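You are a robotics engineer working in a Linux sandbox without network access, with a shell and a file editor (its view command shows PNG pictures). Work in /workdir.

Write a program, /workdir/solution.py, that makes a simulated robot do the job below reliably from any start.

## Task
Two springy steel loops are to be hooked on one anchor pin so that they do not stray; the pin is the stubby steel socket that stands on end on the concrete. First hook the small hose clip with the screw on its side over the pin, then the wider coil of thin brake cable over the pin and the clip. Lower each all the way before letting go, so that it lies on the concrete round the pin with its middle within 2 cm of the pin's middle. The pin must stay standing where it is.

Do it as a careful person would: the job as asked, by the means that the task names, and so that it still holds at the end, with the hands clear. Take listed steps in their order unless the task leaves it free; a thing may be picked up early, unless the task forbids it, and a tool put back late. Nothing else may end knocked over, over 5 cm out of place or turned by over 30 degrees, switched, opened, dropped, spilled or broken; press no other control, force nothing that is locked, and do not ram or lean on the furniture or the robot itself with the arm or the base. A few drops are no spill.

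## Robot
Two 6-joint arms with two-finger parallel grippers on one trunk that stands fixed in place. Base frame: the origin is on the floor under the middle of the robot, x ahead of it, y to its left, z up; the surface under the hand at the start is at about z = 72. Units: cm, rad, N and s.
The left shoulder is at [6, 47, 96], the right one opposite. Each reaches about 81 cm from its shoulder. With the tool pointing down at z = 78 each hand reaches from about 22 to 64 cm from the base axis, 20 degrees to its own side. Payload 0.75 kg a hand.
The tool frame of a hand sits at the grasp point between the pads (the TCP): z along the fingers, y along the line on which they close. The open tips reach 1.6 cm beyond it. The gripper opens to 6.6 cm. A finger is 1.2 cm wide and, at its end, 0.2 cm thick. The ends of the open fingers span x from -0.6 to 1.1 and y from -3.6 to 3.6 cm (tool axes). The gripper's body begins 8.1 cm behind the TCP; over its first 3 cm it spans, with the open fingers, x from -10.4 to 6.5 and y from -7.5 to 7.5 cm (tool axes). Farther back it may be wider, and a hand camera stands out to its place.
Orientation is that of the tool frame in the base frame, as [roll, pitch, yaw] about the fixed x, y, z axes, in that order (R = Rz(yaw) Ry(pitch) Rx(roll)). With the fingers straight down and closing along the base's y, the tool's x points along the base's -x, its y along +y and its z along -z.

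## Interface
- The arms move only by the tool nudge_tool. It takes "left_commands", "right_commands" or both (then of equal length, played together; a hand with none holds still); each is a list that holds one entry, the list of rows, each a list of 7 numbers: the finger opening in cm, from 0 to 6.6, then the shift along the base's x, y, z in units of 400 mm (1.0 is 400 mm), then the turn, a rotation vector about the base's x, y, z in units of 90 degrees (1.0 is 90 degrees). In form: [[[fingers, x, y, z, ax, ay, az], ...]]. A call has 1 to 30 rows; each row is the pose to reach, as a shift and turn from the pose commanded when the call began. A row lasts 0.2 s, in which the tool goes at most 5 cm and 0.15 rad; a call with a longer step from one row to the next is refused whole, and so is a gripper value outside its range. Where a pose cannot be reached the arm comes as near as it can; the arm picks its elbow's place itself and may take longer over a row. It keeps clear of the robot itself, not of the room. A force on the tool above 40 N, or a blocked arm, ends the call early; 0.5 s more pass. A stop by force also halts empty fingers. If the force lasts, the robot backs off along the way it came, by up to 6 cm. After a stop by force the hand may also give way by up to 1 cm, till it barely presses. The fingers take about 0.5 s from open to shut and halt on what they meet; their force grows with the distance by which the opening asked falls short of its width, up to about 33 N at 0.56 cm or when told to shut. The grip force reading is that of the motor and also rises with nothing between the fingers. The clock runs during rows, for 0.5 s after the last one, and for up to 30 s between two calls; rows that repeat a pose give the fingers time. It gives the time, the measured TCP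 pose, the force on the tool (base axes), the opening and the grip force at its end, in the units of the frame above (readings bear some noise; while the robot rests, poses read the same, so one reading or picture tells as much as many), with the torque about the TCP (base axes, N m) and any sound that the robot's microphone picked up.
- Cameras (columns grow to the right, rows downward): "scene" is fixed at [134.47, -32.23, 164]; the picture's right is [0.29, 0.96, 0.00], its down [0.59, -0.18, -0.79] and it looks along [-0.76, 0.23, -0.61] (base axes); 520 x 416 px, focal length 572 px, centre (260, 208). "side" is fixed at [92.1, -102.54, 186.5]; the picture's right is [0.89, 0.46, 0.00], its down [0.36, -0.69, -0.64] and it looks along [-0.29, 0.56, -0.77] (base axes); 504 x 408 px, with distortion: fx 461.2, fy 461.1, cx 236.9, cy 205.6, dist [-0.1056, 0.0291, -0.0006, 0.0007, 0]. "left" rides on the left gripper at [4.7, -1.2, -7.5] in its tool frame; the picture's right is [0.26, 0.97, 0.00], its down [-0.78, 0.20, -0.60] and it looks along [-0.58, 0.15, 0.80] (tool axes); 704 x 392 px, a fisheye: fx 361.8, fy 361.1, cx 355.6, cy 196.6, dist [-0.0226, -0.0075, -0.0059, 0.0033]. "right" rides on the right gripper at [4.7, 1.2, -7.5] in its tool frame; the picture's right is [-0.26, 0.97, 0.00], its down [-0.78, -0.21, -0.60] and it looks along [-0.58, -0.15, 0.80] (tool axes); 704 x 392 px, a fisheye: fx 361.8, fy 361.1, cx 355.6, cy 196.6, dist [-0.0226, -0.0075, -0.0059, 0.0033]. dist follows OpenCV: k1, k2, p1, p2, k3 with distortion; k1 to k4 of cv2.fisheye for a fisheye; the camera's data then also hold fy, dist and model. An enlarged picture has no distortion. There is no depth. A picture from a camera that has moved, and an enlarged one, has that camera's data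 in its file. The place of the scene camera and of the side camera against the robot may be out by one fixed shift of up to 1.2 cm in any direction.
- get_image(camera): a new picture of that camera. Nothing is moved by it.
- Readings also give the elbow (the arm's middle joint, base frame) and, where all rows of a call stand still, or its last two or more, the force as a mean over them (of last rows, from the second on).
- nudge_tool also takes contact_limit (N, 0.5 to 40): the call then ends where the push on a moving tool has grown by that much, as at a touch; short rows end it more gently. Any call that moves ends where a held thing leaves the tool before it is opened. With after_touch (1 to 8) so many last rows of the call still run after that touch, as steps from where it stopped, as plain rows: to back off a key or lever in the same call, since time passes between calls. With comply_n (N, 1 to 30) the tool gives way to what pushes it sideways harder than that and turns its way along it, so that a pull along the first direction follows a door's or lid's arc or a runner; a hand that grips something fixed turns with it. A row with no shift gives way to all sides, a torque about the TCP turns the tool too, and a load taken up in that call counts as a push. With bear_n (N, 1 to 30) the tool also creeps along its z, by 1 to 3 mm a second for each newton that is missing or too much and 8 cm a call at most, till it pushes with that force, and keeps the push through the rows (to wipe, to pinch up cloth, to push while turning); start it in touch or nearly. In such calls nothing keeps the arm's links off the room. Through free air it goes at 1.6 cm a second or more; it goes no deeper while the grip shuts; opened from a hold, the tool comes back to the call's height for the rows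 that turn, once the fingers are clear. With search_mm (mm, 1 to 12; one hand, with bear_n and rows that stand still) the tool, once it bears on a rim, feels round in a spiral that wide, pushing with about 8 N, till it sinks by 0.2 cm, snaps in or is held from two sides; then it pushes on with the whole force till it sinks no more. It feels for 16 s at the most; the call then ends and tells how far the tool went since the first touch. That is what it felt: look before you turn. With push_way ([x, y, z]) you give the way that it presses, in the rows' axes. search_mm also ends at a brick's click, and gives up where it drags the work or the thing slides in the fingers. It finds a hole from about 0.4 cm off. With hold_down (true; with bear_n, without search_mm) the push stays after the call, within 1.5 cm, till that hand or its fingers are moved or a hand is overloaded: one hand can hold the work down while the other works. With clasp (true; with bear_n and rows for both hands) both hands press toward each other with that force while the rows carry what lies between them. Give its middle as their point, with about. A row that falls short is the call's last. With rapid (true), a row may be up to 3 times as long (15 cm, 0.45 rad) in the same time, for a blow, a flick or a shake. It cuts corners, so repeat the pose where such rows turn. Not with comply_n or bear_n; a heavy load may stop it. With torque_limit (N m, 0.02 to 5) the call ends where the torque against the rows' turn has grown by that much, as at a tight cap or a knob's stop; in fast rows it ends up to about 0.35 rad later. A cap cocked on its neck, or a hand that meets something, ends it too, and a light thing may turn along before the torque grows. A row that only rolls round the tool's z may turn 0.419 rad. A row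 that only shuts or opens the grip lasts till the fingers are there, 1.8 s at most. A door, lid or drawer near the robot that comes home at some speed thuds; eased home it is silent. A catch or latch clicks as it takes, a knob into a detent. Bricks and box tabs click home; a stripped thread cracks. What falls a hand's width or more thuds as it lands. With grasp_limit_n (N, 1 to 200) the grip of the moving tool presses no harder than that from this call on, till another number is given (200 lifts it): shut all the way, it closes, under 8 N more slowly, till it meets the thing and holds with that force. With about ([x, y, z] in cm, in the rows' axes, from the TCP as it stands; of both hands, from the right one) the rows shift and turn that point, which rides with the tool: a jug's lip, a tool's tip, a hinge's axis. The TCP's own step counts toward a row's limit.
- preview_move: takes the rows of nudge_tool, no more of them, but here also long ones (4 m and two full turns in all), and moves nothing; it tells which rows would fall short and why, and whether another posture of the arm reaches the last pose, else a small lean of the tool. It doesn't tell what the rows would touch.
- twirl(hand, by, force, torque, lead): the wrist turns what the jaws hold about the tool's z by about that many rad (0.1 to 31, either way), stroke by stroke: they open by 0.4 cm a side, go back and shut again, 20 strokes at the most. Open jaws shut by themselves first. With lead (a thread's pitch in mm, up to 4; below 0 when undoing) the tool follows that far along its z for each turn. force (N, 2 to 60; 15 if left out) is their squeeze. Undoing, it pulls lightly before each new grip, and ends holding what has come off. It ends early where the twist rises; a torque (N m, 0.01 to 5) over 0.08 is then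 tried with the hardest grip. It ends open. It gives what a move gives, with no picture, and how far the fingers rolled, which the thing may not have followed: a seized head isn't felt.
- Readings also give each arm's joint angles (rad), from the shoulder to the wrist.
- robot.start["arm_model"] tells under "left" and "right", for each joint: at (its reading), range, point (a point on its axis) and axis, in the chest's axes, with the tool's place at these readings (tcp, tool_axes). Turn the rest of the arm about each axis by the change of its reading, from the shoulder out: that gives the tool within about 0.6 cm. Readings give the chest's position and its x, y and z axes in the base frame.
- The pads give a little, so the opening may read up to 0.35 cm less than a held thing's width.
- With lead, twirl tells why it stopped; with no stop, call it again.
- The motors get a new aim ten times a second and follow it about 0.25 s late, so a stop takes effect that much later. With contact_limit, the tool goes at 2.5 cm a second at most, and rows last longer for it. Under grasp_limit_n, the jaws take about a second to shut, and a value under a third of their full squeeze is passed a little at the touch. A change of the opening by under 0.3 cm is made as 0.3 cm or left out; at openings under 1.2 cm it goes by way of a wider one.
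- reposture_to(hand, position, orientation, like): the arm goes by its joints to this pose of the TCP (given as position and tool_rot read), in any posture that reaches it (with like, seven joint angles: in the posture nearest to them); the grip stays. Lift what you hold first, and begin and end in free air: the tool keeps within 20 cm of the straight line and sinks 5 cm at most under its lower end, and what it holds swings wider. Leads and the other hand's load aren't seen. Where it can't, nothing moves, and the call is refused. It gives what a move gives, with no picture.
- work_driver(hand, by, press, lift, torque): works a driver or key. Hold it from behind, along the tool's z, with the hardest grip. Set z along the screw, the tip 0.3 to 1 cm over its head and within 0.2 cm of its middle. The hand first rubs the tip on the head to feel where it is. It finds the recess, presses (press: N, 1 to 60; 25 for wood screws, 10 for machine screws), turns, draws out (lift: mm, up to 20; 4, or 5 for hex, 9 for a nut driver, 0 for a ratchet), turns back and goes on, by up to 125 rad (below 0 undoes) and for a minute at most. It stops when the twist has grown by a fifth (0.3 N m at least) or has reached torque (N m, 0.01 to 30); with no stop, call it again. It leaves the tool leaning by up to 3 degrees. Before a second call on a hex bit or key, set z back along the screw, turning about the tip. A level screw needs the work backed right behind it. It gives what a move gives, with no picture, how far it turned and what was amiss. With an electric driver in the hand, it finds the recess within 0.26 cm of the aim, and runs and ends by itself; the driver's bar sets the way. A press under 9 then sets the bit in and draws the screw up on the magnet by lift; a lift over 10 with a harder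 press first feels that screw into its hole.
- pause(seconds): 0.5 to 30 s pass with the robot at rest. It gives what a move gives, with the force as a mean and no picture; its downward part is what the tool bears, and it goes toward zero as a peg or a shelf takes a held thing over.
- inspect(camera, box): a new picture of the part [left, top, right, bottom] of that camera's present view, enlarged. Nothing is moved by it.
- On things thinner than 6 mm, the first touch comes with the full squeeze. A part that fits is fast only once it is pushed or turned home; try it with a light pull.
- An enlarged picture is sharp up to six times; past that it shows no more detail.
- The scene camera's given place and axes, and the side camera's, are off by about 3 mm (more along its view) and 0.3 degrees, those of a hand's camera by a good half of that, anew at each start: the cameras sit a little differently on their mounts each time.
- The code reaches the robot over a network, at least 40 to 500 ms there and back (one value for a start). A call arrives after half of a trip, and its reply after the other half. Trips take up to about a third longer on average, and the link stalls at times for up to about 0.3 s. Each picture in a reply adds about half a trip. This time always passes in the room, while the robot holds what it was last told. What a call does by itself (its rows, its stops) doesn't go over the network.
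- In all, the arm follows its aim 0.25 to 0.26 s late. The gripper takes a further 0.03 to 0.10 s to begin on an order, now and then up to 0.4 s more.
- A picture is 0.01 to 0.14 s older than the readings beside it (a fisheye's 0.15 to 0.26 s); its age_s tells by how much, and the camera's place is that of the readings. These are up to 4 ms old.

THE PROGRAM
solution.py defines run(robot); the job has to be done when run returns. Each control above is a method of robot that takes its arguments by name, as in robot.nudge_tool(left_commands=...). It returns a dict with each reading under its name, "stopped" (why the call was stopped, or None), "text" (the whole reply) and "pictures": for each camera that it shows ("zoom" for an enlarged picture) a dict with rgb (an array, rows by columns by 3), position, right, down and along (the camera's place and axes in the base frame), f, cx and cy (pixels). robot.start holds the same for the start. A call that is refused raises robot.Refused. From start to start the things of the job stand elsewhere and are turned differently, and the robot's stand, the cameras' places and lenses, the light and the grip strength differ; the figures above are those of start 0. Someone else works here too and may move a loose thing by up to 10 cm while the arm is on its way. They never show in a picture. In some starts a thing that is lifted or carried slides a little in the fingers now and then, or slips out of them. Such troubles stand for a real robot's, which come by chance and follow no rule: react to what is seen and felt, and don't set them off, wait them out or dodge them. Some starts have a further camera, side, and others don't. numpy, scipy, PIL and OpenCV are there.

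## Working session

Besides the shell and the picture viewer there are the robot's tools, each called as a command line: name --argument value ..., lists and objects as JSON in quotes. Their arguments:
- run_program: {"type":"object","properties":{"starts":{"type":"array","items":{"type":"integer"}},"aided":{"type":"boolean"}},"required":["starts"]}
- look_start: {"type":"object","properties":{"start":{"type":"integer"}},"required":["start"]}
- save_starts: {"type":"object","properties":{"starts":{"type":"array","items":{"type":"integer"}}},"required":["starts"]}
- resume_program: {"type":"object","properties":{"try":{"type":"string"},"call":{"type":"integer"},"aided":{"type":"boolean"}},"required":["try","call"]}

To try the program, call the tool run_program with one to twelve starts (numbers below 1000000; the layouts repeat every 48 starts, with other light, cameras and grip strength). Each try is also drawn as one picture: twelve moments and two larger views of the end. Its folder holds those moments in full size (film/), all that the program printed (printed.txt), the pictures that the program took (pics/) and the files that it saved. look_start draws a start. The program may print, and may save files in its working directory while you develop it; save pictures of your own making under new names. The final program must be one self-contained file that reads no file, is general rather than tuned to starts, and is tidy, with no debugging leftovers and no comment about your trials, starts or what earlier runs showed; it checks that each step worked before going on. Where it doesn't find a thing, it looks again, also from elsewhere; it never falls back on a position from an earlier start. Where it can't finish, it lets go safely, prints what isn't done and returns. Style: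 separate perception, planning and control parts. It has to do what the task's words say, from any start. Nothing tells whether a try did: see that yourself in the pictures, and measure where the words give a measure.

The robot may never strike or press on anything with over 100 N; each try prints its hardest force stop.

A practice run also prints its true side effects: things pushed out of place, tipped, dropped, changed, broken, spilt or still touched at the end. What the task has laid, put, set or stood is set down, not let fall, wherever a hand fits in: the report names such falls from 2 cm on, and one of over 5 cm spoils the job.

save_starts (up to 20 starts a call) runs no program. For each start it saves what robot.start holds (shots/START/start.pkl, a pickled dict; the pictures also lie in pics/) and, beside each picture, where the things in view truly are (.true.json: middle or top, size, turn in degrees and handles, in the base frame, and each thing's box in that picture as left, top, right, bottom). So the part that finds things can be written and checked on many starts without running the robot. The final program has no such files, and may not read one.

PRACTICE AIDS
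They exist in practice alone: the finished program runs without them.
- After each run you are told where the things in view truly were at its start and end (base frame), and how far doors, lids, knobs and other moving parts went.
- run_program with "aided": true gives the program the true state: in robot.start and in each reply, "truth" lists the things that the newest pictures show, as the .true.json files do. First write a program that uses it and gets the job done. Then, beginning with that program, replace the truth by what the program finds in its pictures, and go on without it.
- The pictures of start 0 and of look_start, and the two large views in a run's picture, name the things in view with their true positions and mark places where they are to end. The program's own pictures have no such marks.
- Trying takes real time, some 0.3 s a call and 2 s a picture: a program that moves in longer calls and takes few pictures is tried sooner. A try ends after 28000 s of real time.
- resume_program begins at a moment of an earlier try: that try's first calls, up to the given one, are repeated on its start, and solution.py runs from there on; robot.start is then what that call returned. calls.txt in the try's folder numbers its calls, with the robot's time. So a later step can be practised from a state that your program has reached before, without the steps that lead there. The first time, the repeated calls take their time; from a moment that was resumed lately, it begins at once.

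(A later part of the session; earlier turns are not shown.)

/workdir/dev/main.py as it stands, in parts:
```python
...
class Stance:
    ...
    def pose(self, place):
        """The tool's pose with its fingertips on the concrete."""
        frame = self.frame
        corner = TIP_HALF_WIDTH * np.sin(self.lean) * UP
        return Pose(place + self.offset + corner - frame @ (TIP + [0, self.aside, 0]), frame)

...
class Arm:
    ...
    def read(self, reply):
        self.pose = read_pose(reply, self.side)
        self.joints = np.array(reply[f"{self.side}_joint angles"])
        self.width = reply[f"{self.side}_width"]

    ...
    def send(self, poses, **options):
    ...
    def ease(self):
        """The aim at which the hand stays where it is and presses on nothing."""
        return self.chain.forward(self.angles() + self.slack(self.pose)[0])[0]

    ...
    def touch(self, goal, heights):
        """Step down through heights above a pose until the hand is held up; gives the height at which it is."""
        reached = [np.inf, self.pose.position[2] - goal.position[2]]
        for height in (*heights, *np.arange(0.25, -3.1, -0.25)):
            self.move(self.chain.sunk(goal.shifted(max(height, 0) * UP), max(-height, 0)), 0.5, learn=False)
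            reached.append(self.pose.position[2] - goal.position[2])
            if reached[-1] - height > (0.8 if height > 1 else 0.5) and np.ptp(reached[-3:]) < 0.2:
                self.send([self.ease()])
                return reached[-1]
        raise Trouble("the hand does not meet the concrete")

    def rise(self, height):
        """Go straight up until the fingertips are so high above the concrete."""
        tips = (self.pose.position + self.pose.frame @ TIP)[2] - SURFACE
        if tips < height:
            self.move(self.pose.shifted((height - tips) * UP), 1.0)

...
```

```bash
cd /workdir; cat dev/easel.py; cat dev/mk.sh; cat dev/tail.py | head -80; ls; ls tries 2>/dev/null | tail -15
```

```text
import glob,re,sys,numpy as np
np.set_printoptions(precision=2,suppress=True,linewidth=200,sign=' ',floatmode='fixed')
V=lambda s:np.array(s.replace(',',' ').split(),float)
for d in sorted(sum([glob.glob(f'/workdir/runs/{r}_start*') for r in sys.argv[1:]],[])):
    if d.endswith('26'): continue
    L=open(d+'/notes.txt').read().split('\n'); last=None; pend=False; st=''
    for l in L:
        if l[4:6]=='> ' and l.split()[2] in('pick','set_down'): st=l.split()[2]
        m=re.search(r'(\w) to \[(.*?)\] err \[(.*?)\].* q \[(.*?)\] F \[(.*?)\]',l)
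        if m:
            g,e=V(m.group(2)),V(m.group(3))
            if pend: print(d[-7:],l[:4],st[:4],m.group(1),'t',t,'last',last[1],'F',last[3],'then',(g-last[0]-last[1])[:2],'q',last[2],w); pend=False
            last=(g,e,V(m.group(4)),V(m.group(5)).round())
        if '  touch' in l and '>' not in l: pend=True; t=l.split()[-1]; w=''
        if '  width' in l and pend and not w: w=l[6:]
#!/bin/bash
cd /workdir; cat dev/main.py dev/tail.py $1 > solution.py; python -c "import ast;ast.parse(open('solution.py').read())"


# ======== development logging ========
import pickle as _pk, builtins as _b, time as _t
np.set_printoptions(precision=2, suppress=True, linewidth=220)
_f = open('notes.txt', 'w'); _T = {}; _S = {'n': 0, 'k': 0}; _fits = []
_NAMES = {'hose clip': 'hose clip', 'coil of brake cable': 'coiled brake cable', 'pin': 'socket'}
def _log(*a): _f.write('%3d ' % _S['n'] + ' '.join(map(str, a)) + '\n'); _f.flush()
def print(*a): _log('PRINT', *a); _b.print(*a)
class _Robot:
    def __init__(s, r): s.r = r; s.start = r.start; s.Refused = r.Refused
    def __getattr__(s, n):
        def call(**k):
            _S['n'] += 1; rep = getattr(s.r, n)(**k)
            for t in rep.get('truth') or []:
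                if 'centre' in t: _T[t['name']] = t
            if rep.get('stopped'): _log('STOPPED', rep['stopped'])
            for l in rep['text'].split('\n'):
                if 'out of reach' in l or 'sound' in l or 'heard' in l: _log('TEXT', l)
            if 'left_position' in rep: _S['last'] = rep
            return rep
        return call
_vi = View.__init__
def _init(s, p): _vi(s, p); s.pic = p; s.n = _S['n']
View.__init__ = _init
_find = find
def find(view, shape, guess):
    F = _find(view, shape, guess); t = _T.get(_NAMES[shape.name]); tr = ''
    if t and F: tr = 'true err %s tilt %s' % (F[0].place + F[0].axis * t['size'][2] / 2 - t['centre'], t['tilt'])
    _log('  find', shape.name, 'g', guess.place, guess.wide, '->', [round(float(s.merit), 2) for s in F], *((F[0].place - guess.place, np.degrees(F[0].axis[:2]).round()) if F else ()), tr, 'P' if guess.tilt > .3 else '')
    if guess.tilt > .3 and not (F and F[0].lift): return F
    im = (255 * (view.pic['rgb'][..., ::-1] / 255.) ** 0.7).astype(np.uint8).copy()
    for s, col in zip(F[::-1], [(255, 0, 0), (255, 0, 0), (0, 255, 0) if F and F[0].merit > shape.sure else (0, 0, 255)][-len(F):]):
        for u in view.project(s.place + shape.outline((view.position - s.place) @ s.frame)[0] @ s.frame.T)[::2]:
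            if np.abs(u).max() < 3000: cv2.circle(im, (int(u[0]), int(u[1])), 2, col, -1)
    cv2.putText(im, '%d %s %.2f' % (view.n, shape.name[:4], F[0].merit if F else 0), (5, 36), 0, 1.3, (0, 255, 255), 3)
    _S['k'] += 1; cv2.imwrite('fit%03d.jpg' % _S['k'], im)
    _fits.append(dict(n=view.n, shape=shape.name, guess=vars(guess), pic=view.pic, truth=t, merit=F[0].merit if F else 0, place=F[0].place if F else None))
    return F
_sd = Arm.send
def _send(s, poses, **o):
    p = s.pose; _sd(s, poses, **o)
    if len(poses) == 1 or poses[0] is poses[-1] and len(poses) == 4: _log('  still', s.pose.position - p.position, 'F', _S['last'][s.side + '_wrist_force'], 'lag', s.lag() * 100, 'bias', s.bias * 100)
Arm.send = _send
_mv = Arm.move
def _move(s, goal, step=2.0, learn=True):
    try: _mv(s, goal, step, learn)
    finally:
        r = _S['last']; _log(s.side[0], 'to', goal.position, 'err', s.pose.position - goal.position, np.degrees(turn_between(goal.frame, s.pose.frame)).round(1), 'q', s.joints[[1, 3, 5]], 'F', r[s.side + '_wrist_force'], 'w', s.width, 'ADRIFT' if s.adrift else '')
Arm.move = _move
def _wrap(c, n):
    f = getattr(c, n)
    def g(s, *a, **k):
        _log('>', n, *[getattr(x, 'name', '') for x in a]); r = f(s, *a, **k)
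        if n == 'touch': _log('  touch', round(r, 2))
        if n == 'fingers': _log('  width', s.width, _S['last'][s.side + '_gripper_force'])
        if n == 'check_hold': _log('  held', s.held.place, np.degrees((s.arm.pose.frame @ s.held.axis)[:2]).round())
        return r
    setattr(c, n, g)
for _c, _ns in ((Arm, 'touch fingers home'), (Transfer, 'survey pick carry line_up set_down back_out check_hold'), (Scene, 'look_closely')):
    for _n in _ns.split(): _wrap(_c, _n)
_pt = plan_transfer
def plan_transfer(*a, **k):
    p = _pt(*a, **k); _log('PLAN', p.ring.shape.name, p.side, 'pin' if p.on_pin else 'RELAY', p.goal, 'lean', np.degrees(p.pick.lean).round(), 'yaws', np.degrees([p.pick.yaw, p.drop.yaw]).round(), 'aside', round(p.pick.aside, 2), 'open', p.pick.opening, 'lift', round(p.ring.lift, 1), 'off', p.drop.offset, 'cost', round(p.cost, 1), 'screw', np.degrees(p.ring.screw).round()); return p
_lr = lies_round
def lies_round(ring, pin, others):
    r = _lr(ring, pin, others); _log('CHECK', ring.shape.name, r, ring.place - pin.place, 'gap', [round(posts_gap(ring.posts(), o.posts()), 2) for o in others]); return r
_run = run
def run(robot):
    t = _t.time()
    try: _run(_Robot(robot))
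    finally: _log('END real %.0f' % (_t.time() - t)); _pk.dump(_fits, open('fits.pkl', 'wb'))
dev
pics
runs
shots
solution.py
start0
```

```bash
cd /workdir; grep -h -A1 "still" runs/016_start*/notes.txt | grep -B0 -A1 "still" | grep -v "^--" | paste - - | grep "touch" | cut -c1-170 | head -70
```

```text
 60   still [-0.02 -0.02  0.  ] F [-0.8, -0.5, 1.4] lag [-0.15 -1.68 -0.41 -0.24  0.34  0.42] bias [-0.07 -0.47 -0.44 -0.12  0.41  0.02]	 60   touch 0.26
 84   still [0.   0.04 0.02] F [1.0, -1.6, -1.0] lag [-0.01 -2.65 -0.25 -0.41 -0.47  0.19] bias [-0.01 -0.77 -0.37 -0.36 -0.07  0.12]	 84   touch -0.15
111   still [-0.02  0.01 -0.02] F [4.5, 2.5, -3.8] lag [ 0.07 -2.5  -0.51  0.19  0.13 -0.02] bias [ 0.07 -0.51 -0.61  0.23  0.31  0.04]	111   touch -0.02
136   still [ 0.    0.01 -0.01] F [-0.1, 1.0, -2.8] lag [-0.06 -3.21 -0.57  0.1  -0.5   0.19] bias [-0.06 -0.4  -1.01  0.14 -0.06  0.15]	136   touch 0.03
 62   still [-0.01  0.    0.01] F [0.0, -2.0, -0.4] lag [ 0.04 -2.1  -0.62 -0.25  0.1   0.23] bias [ 0.05 -0.4  -0.58 -0.25  0.1   0.24]	 62   touch 0.08
 86   still [0.01 0.02 0.  ] F [-1.8, 1.7, -0.7] lag [ 0.02 -2.56 -1.09 -0.29 -0.11  0.06] bias [-0.04 -0.22 -1.03 -0.2  -0.14  0.15]	 86   touch -0.23
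114   still [-0.01  0.    0.01] F [5.5, 4.3, -2.4] lag [ 0.17 -2.42 -0.47 -0.19  0.38  0.23] bias [ 0.18 -0.64 -0.43 -0.18  0.38  0.25]	114   touch -0.43
148   still [0.   0.01 0.01] F [2.7, 1.1, -2.4] lag [-0.08 -2.45 -0.42  0.3   0.24 -0.47] bias [-0.03 -0.6  -0.45  0.2   0.32 -0.36]	148   touch -0.47
173   still [ 0.   -0.02  0.02] F [-8.8, -9.9, -0.6] lag [-0.19 -3.17 -0.73  0.42 -0.19 -0.5 ] bias [-0.14 -0.69 -0.72  0.07 -0.09  0.08]	173   touch -0.42
 62   still [0.   0.   0.03] F [-3.2, 2.1, -0.8] lag [ 0.04 -2.34 -0.64 -0.49  0.29  0.72] bias [-0.08 -0.75 -0.61  0.02  0.34 -0.03]	 62   touch -0.11
 86   still [-0.01  0.01  0.03] F [13.1, -12.7, -0.9] lag [-0.   -2.69 -1.11 -0.13  0.22  0.14] bias [-0.   -0.61 -0.54 -0.13 -0.23  0.14]	 86   touch -0.21
113   still [0.01 0.01 0.01] F [-1.0, 1.7, -0.7] lag [-0.11 -2.14 -0.61  0.06  0.13 -0.24] bias [-0.18 -0.44 -0.63  0.3   0.2  -0.45]	113   touch -0.2
156   still [ 0.12 -0.09  0.36] F [-14.1, 14.5, 1.5] lag [-0.08 -3.04  0.15 -0.07 -0.85 -0.26] bias [-0.1  -0.83 -0.93 -0.04  0.37 -0.25]	156   touch -0.55
188   still [ 0.01 -0.03  0.21] F [-5.2, 3.3, -1.2] lag [-0.05 -2.98 -0.13  0.52 -0.87 -0.44] bias [-0.05 -0.75 -0.93  0.2   0.38 -0.17]	188   touch -0.28
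221   still [-0.02  0.02  0.04] F [-7.1, 4.7, 0.0] lag [ 0.17 -2.41 -1.03  0.07  0.1   0.54] bias [ 0.1  -0.16 -1.16  0.19  0.48  0.48]	221   touch -0.23
248   still [-0.05 -0.04  0.22] F [-12.5, 16.0, 0.9] lag [ 0.03 -3.15  0.24 -0.64 -1.02  1.19] bias [ 0.02 -0.9  -0.15  0.13 -0.2   0.14]	248   touch -0.23
 41   still [-0.03  0.01 -0.01] F [0.3, 1.7, -2.1] lag [-0.07 -3.49  0.22 -0.06 -0.73 -0.39] bias [ 0.01 -0.92  0.19 -0.19 -0.69 -0.03]	 41   touch 0.36
 65   still [-0.03  0.03 -0.03] F [5.3, 7.0, -3.6] lag [ 0.01 -2.51 -0.75  0.    0.2   0.05] bias [ 0.09 -0.47 -0.64 -0.07 -0.02 -0.16]	 65   touch -0.1
 89   still [-0.01  0.   -0.01] F [5.9, 6.4, -4.1] lag [ 0.04 -2.75 -0.12  0.02  0.06  0.1 ] bias [ 0.02 -0.92 -0.26  0.12  0.31  0.01]	 89   touch 0.28
114   still [-0.04 -0.01  0.  ] F [1.2, 2.0, -4.1] lag [-0.1  -2.98 -0.57  0.21 -0.16 -0.  ] bias [-0.07 -0.7  -0.76  0.23  0.24 -0.08]	114   touch -0.37
 60   still [-0.02 -0.02  0.  ] F [-5.6, 2.3, -0.6] lag [-0.05 -1.89 -0.28  0.47  0.01 -0.52] bias [ 0.04 -0.45 -0.35  0.34  0.14 -0.14]	 60   touch -0.08
 86   still [-0.01 -0.01  0.01] F [-5.9, 6.6, -1.5] lag [-0.02 -2.91 -0.85  0.21 -0.11  0.22] bias [ 0.01 -0.44 -0.85  0.2  -0.1   0.25]	 86   touch -0.07
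116   still [-0.03 -0.01  0.01] F [0.3, -0.7, -1.6] lag [-0.04 -3.21 -0.29 -0.12 -0.27  0.03] bias [-0.04 -0.62 -0.44  0.04 -0.05  0.2 ]	116   touch -0.03
142   still [-0.01 -0.05  0.03] F [11.9, -15.1, -3.2] lag [ 0.03 -3.27 -0.18 -0.38  0.16  0.42] bias [ 0.04 -0.63 -0.31 -0.16  0.15  0.26]	142   touch -0.16
 40   still [ 0.   -0.02  0.01] F [1.1, -1.8, 0.8] lag [-0.05 -2.08 -0.65 -0.23  0.24 -0.21] bias [-0.03 -0.5  -0.62 -0.19  0.15  0.08]	 40   touch 0.06
 72   still [-0.03 -0.03  0.  ] F [-2.0, 2.5, -2.5] lag [-0.08 -2.17 -0.62  0.03 -0.19 -0.31] bias [ 0.05 -0.39 -0.81 -0.05  0.1   0.29]	 72   touch 0.09
104   still [-0.03 -0.01  0.01] F [-3.1, 4.9, -1.5] lag [ 0.1  -2.57 -0.41 -0.12  0.09  0.62] bias [ 0.07 -0.9  -0.37  0.18  0.12 -0.14]	104   touch 0.09
138   still [-0.01 -0.01  0.  ] F [1.3, -1.2, -2.2] lag [-0.08 -2.7  -0.14  0.26 -0.2  -0.32] bias [ 0.04 -0.78 -0.12 -0.02 -0.24  0.18]	138   touch 0.09
162   still [-0.01 -0.02  0.  ] F [3.1, -2.1, -2.9] lag [-0.11 -2.8  -0.68  0.16 -0.26 -0.4 ] bias [-0.07 -0.69 -0.74  0.16 -0.23 -0.06]	162   touch -0.13
190   still [-0.01 -0.01  0.02] F [-0.2, 1.4, 0.2] lag [-0.17 -2.11 -0.63  0.1  -0.19  0.03] bias [-0.17 -0.57 -0.56  0.1  -0.18  0.03]	190   touch -0.12
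218   still [0.   0.   0.01] F [-4.3, -5.9, -0.9] lag [-0.02 -3.23  0.08  0.07 -0.21  0.02] bias [-0.02 -0.84  0.09  0.07 -0.19  0.03]	218   touch -0.35
 39   still [-0.01 -0.01  0.03] F [-1.2, 0.7, -0.7] lag [ 0.1  -2.44 -1.15 -0.09  0.32  0.03] bias [ 0.13 -0.46 -1.13 -0.09  0.37  0.06]	 39   touch -0.1
 64   still [-0.01  0.    0.01] F [-0.5, 0.3, -0.6] lag [-0.01 -2.43 -0.97  0.02 -0.15  0.21] bias [ 0.   -0.59 -0.93  0.02 -0.15  0.23]	 64   touch -0.28
 91   still [ 0.01 -0.05  0.06] F [-2.5, -2.7, 0.5] lag [-0.07 -2.44 -0.89 -0.05 -0.36 -0.38] bias [-0.08 -0.16 -0.96 -0.05  0.05 -0.27]	 91   touch -0.15
117   still [ 0.07 -0.03  0.02] F [0.6, 0.5, -1.9] lag [-0.08 -2.98 -0.76  0.32 -0.17 -0.03] bias [-0.08 -0.46 -0.74 -0.23 -0.22  0.03]	117   touch -0.36
 44   still [-0.01  0.04  0.  ] F [2.1, 6.4, -3.3] lag [-0.06 -3.29 -0.3   0.15 -0.23 -0.61] bias [ 0.03 -0.83 -0.16 -0.19 -0.52 -0.1 ]	 44   touch 0.01
 68   still [-0.01  0.01  0.01] F [11.4, 11.5, -4.6] lag [ 0.04 -3.38 -0.41 -0.   -0.32 -0.04] bias [ 0.14 -0.86 -0.31 -0.45 -0.41  0.22]	 68   touch -0.1
 95   still [-0.03  0.    0.  ] F [-1.9, -0.3, -2.8] lag [-0.2  -2.64 -0.64  0.08  0.2  -0.37] bias [-0.18 -0.75 -0.62  0.05  0.3  -0.33]	 95   touch -0.07
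122   still [-0.03  0.08  0.04] F [-15.2, -15.3, 1.3] lag [ 0.04 -3.46  0.45 -0.45 -1.1   0.16] bias [ 0.05 -0.77 -0.27  0.11 -0.42  0.14]	122   touch -0.9
 32   still [0.   0.   0.01] F [-0.3, 0.5, 1.6] lag [ 0.05 -2.37 -0.27 -0.1  -0.26  0.18] bias [ 0.   -0.62 -0.27  0.04 -0.24  0.33]	 32   touch 0.3
 57   still [-0.01  0.    0.  ] F [4.6, -7.3, -3.2] lag [-0.06 -2.82 -0.41 -0.21 -0.19  0.2 ] bias [-0.09 -0.81 -0.49 -0.06 -0.05  0.07]	 57   touch -0.26
106   still [-0.02  0.01  0.01] F [-0.1, -0.8, -2.2] lag [-0.05 -3.2   0.01 -0.04 -0.42  0.07] bias [-0.06 -0.82 -0.06  0.12 -0.28  0.16]	106   touch -0.06
132   still [-0.02  0.    0.  ] F [-2.2, -3.5, -2.6] lag [ 0.08 -2.96 -1.02  0.06  0.29  0.06] bias [ 0.13 -0.65 -0.91  0.01  0.19  0.33]	132   touch -0.19
 40   still [ 0.06 -0.06  0.1 ] F [-12.8, 7.3, 1.3] lag [-0.06 -2.33 -0.56  0.03  0.03 -0.14] bias [-0.05 -0.35 -0.78  0.15  0.14 -0.11]	 40   touch -0.09
 61   still [ 0.01 -0.01  0.  ] F [7.9, -11.6, -1.9] lag [-0.19 -3.14 -0.18  0.23 -0.2  -0.11] bias [-0.15 -0.85 -0.29  0.09 -0.15 -0.  ]	 61   touch -0.46
 89   still [0. 0. 0.] F [-0.9, -2.3, 1.1] lag [-0.03 -2.68 -0.61  0.53 -0.02 -0.59] bias [ 0.04 -0.49 -0.62  0.26 -0.06  0.02]	 89   touch 0.02
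115   still [0.05 0.01 0.  ] F [10.1, 8.3, -5.0] lag [ 0.04 -3.83 -0.1   0.42 -0.39 -0.53] bias [ 0.02 -1.08 -0.36  0.31 -0.37 -0.28]	115   touch -0.12
143   still [-0.01  0.03  0.  ] F [5.8, 5.3, -3.6] lag [-0.03 -2.57 -0.25 -0.12  0.34 -0.19] bias [ 0.07 -0.76 -0.31 -0.22  0.41  0.32]	143   touch -0.02
167   still [-0.02  0.02  0.01] F [6.0, 6.4, -2.5] lag [-0.09 -3.14 -0.77 -0.32  0.34  0.07] bias [-0.12 -0.62 -0.54  0.03  0.1  -0.3 ]	167   touch -0.07
```

```bash
cd /workdir; cp dev/main.py dev/main_v3.py; python - <<'E'
p='dev/main.py'; s=open(p).read()
old='''                self.send([self.ease()])
                return reached[-1]
'''
new='''                self.settle()
                return reached[-1]
'''
assert old in s
s=s.replace(old,new)
old='''    def rise(self, height):
'''
new='''    def settle(self):
        """Take the pressure off a hand that bears on something, unless that lets it spring clear."""
        pressing, height = self.aim, self.pose.position[2]
        self.send([self.ease()])
        if self.pose.position[2] > height + 0.15:
            self.send([pressing] * 2)

    def rise(self, height):
'''
assert s.count(old)==1
s=s.replace(old,new)
open(p,'w').write(s)
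E
dev/mk.sh; cat dev/br.sh
```

```text
#!/bin/bash
# brief: br.sh RUNNO [pattern]
for d in /workdir/runs/$1_start*; do echo "== $(basename $d)"; grep -E "${2:-PLAN|CHECK|PRINT|STOPPED|TEXT|  touch|END}" $d/notes.txt | cut -c1-150 | sed 's/coil of brake cable/coil/g; s/; the commanded pose.*//; s/np.float64//'; done
```

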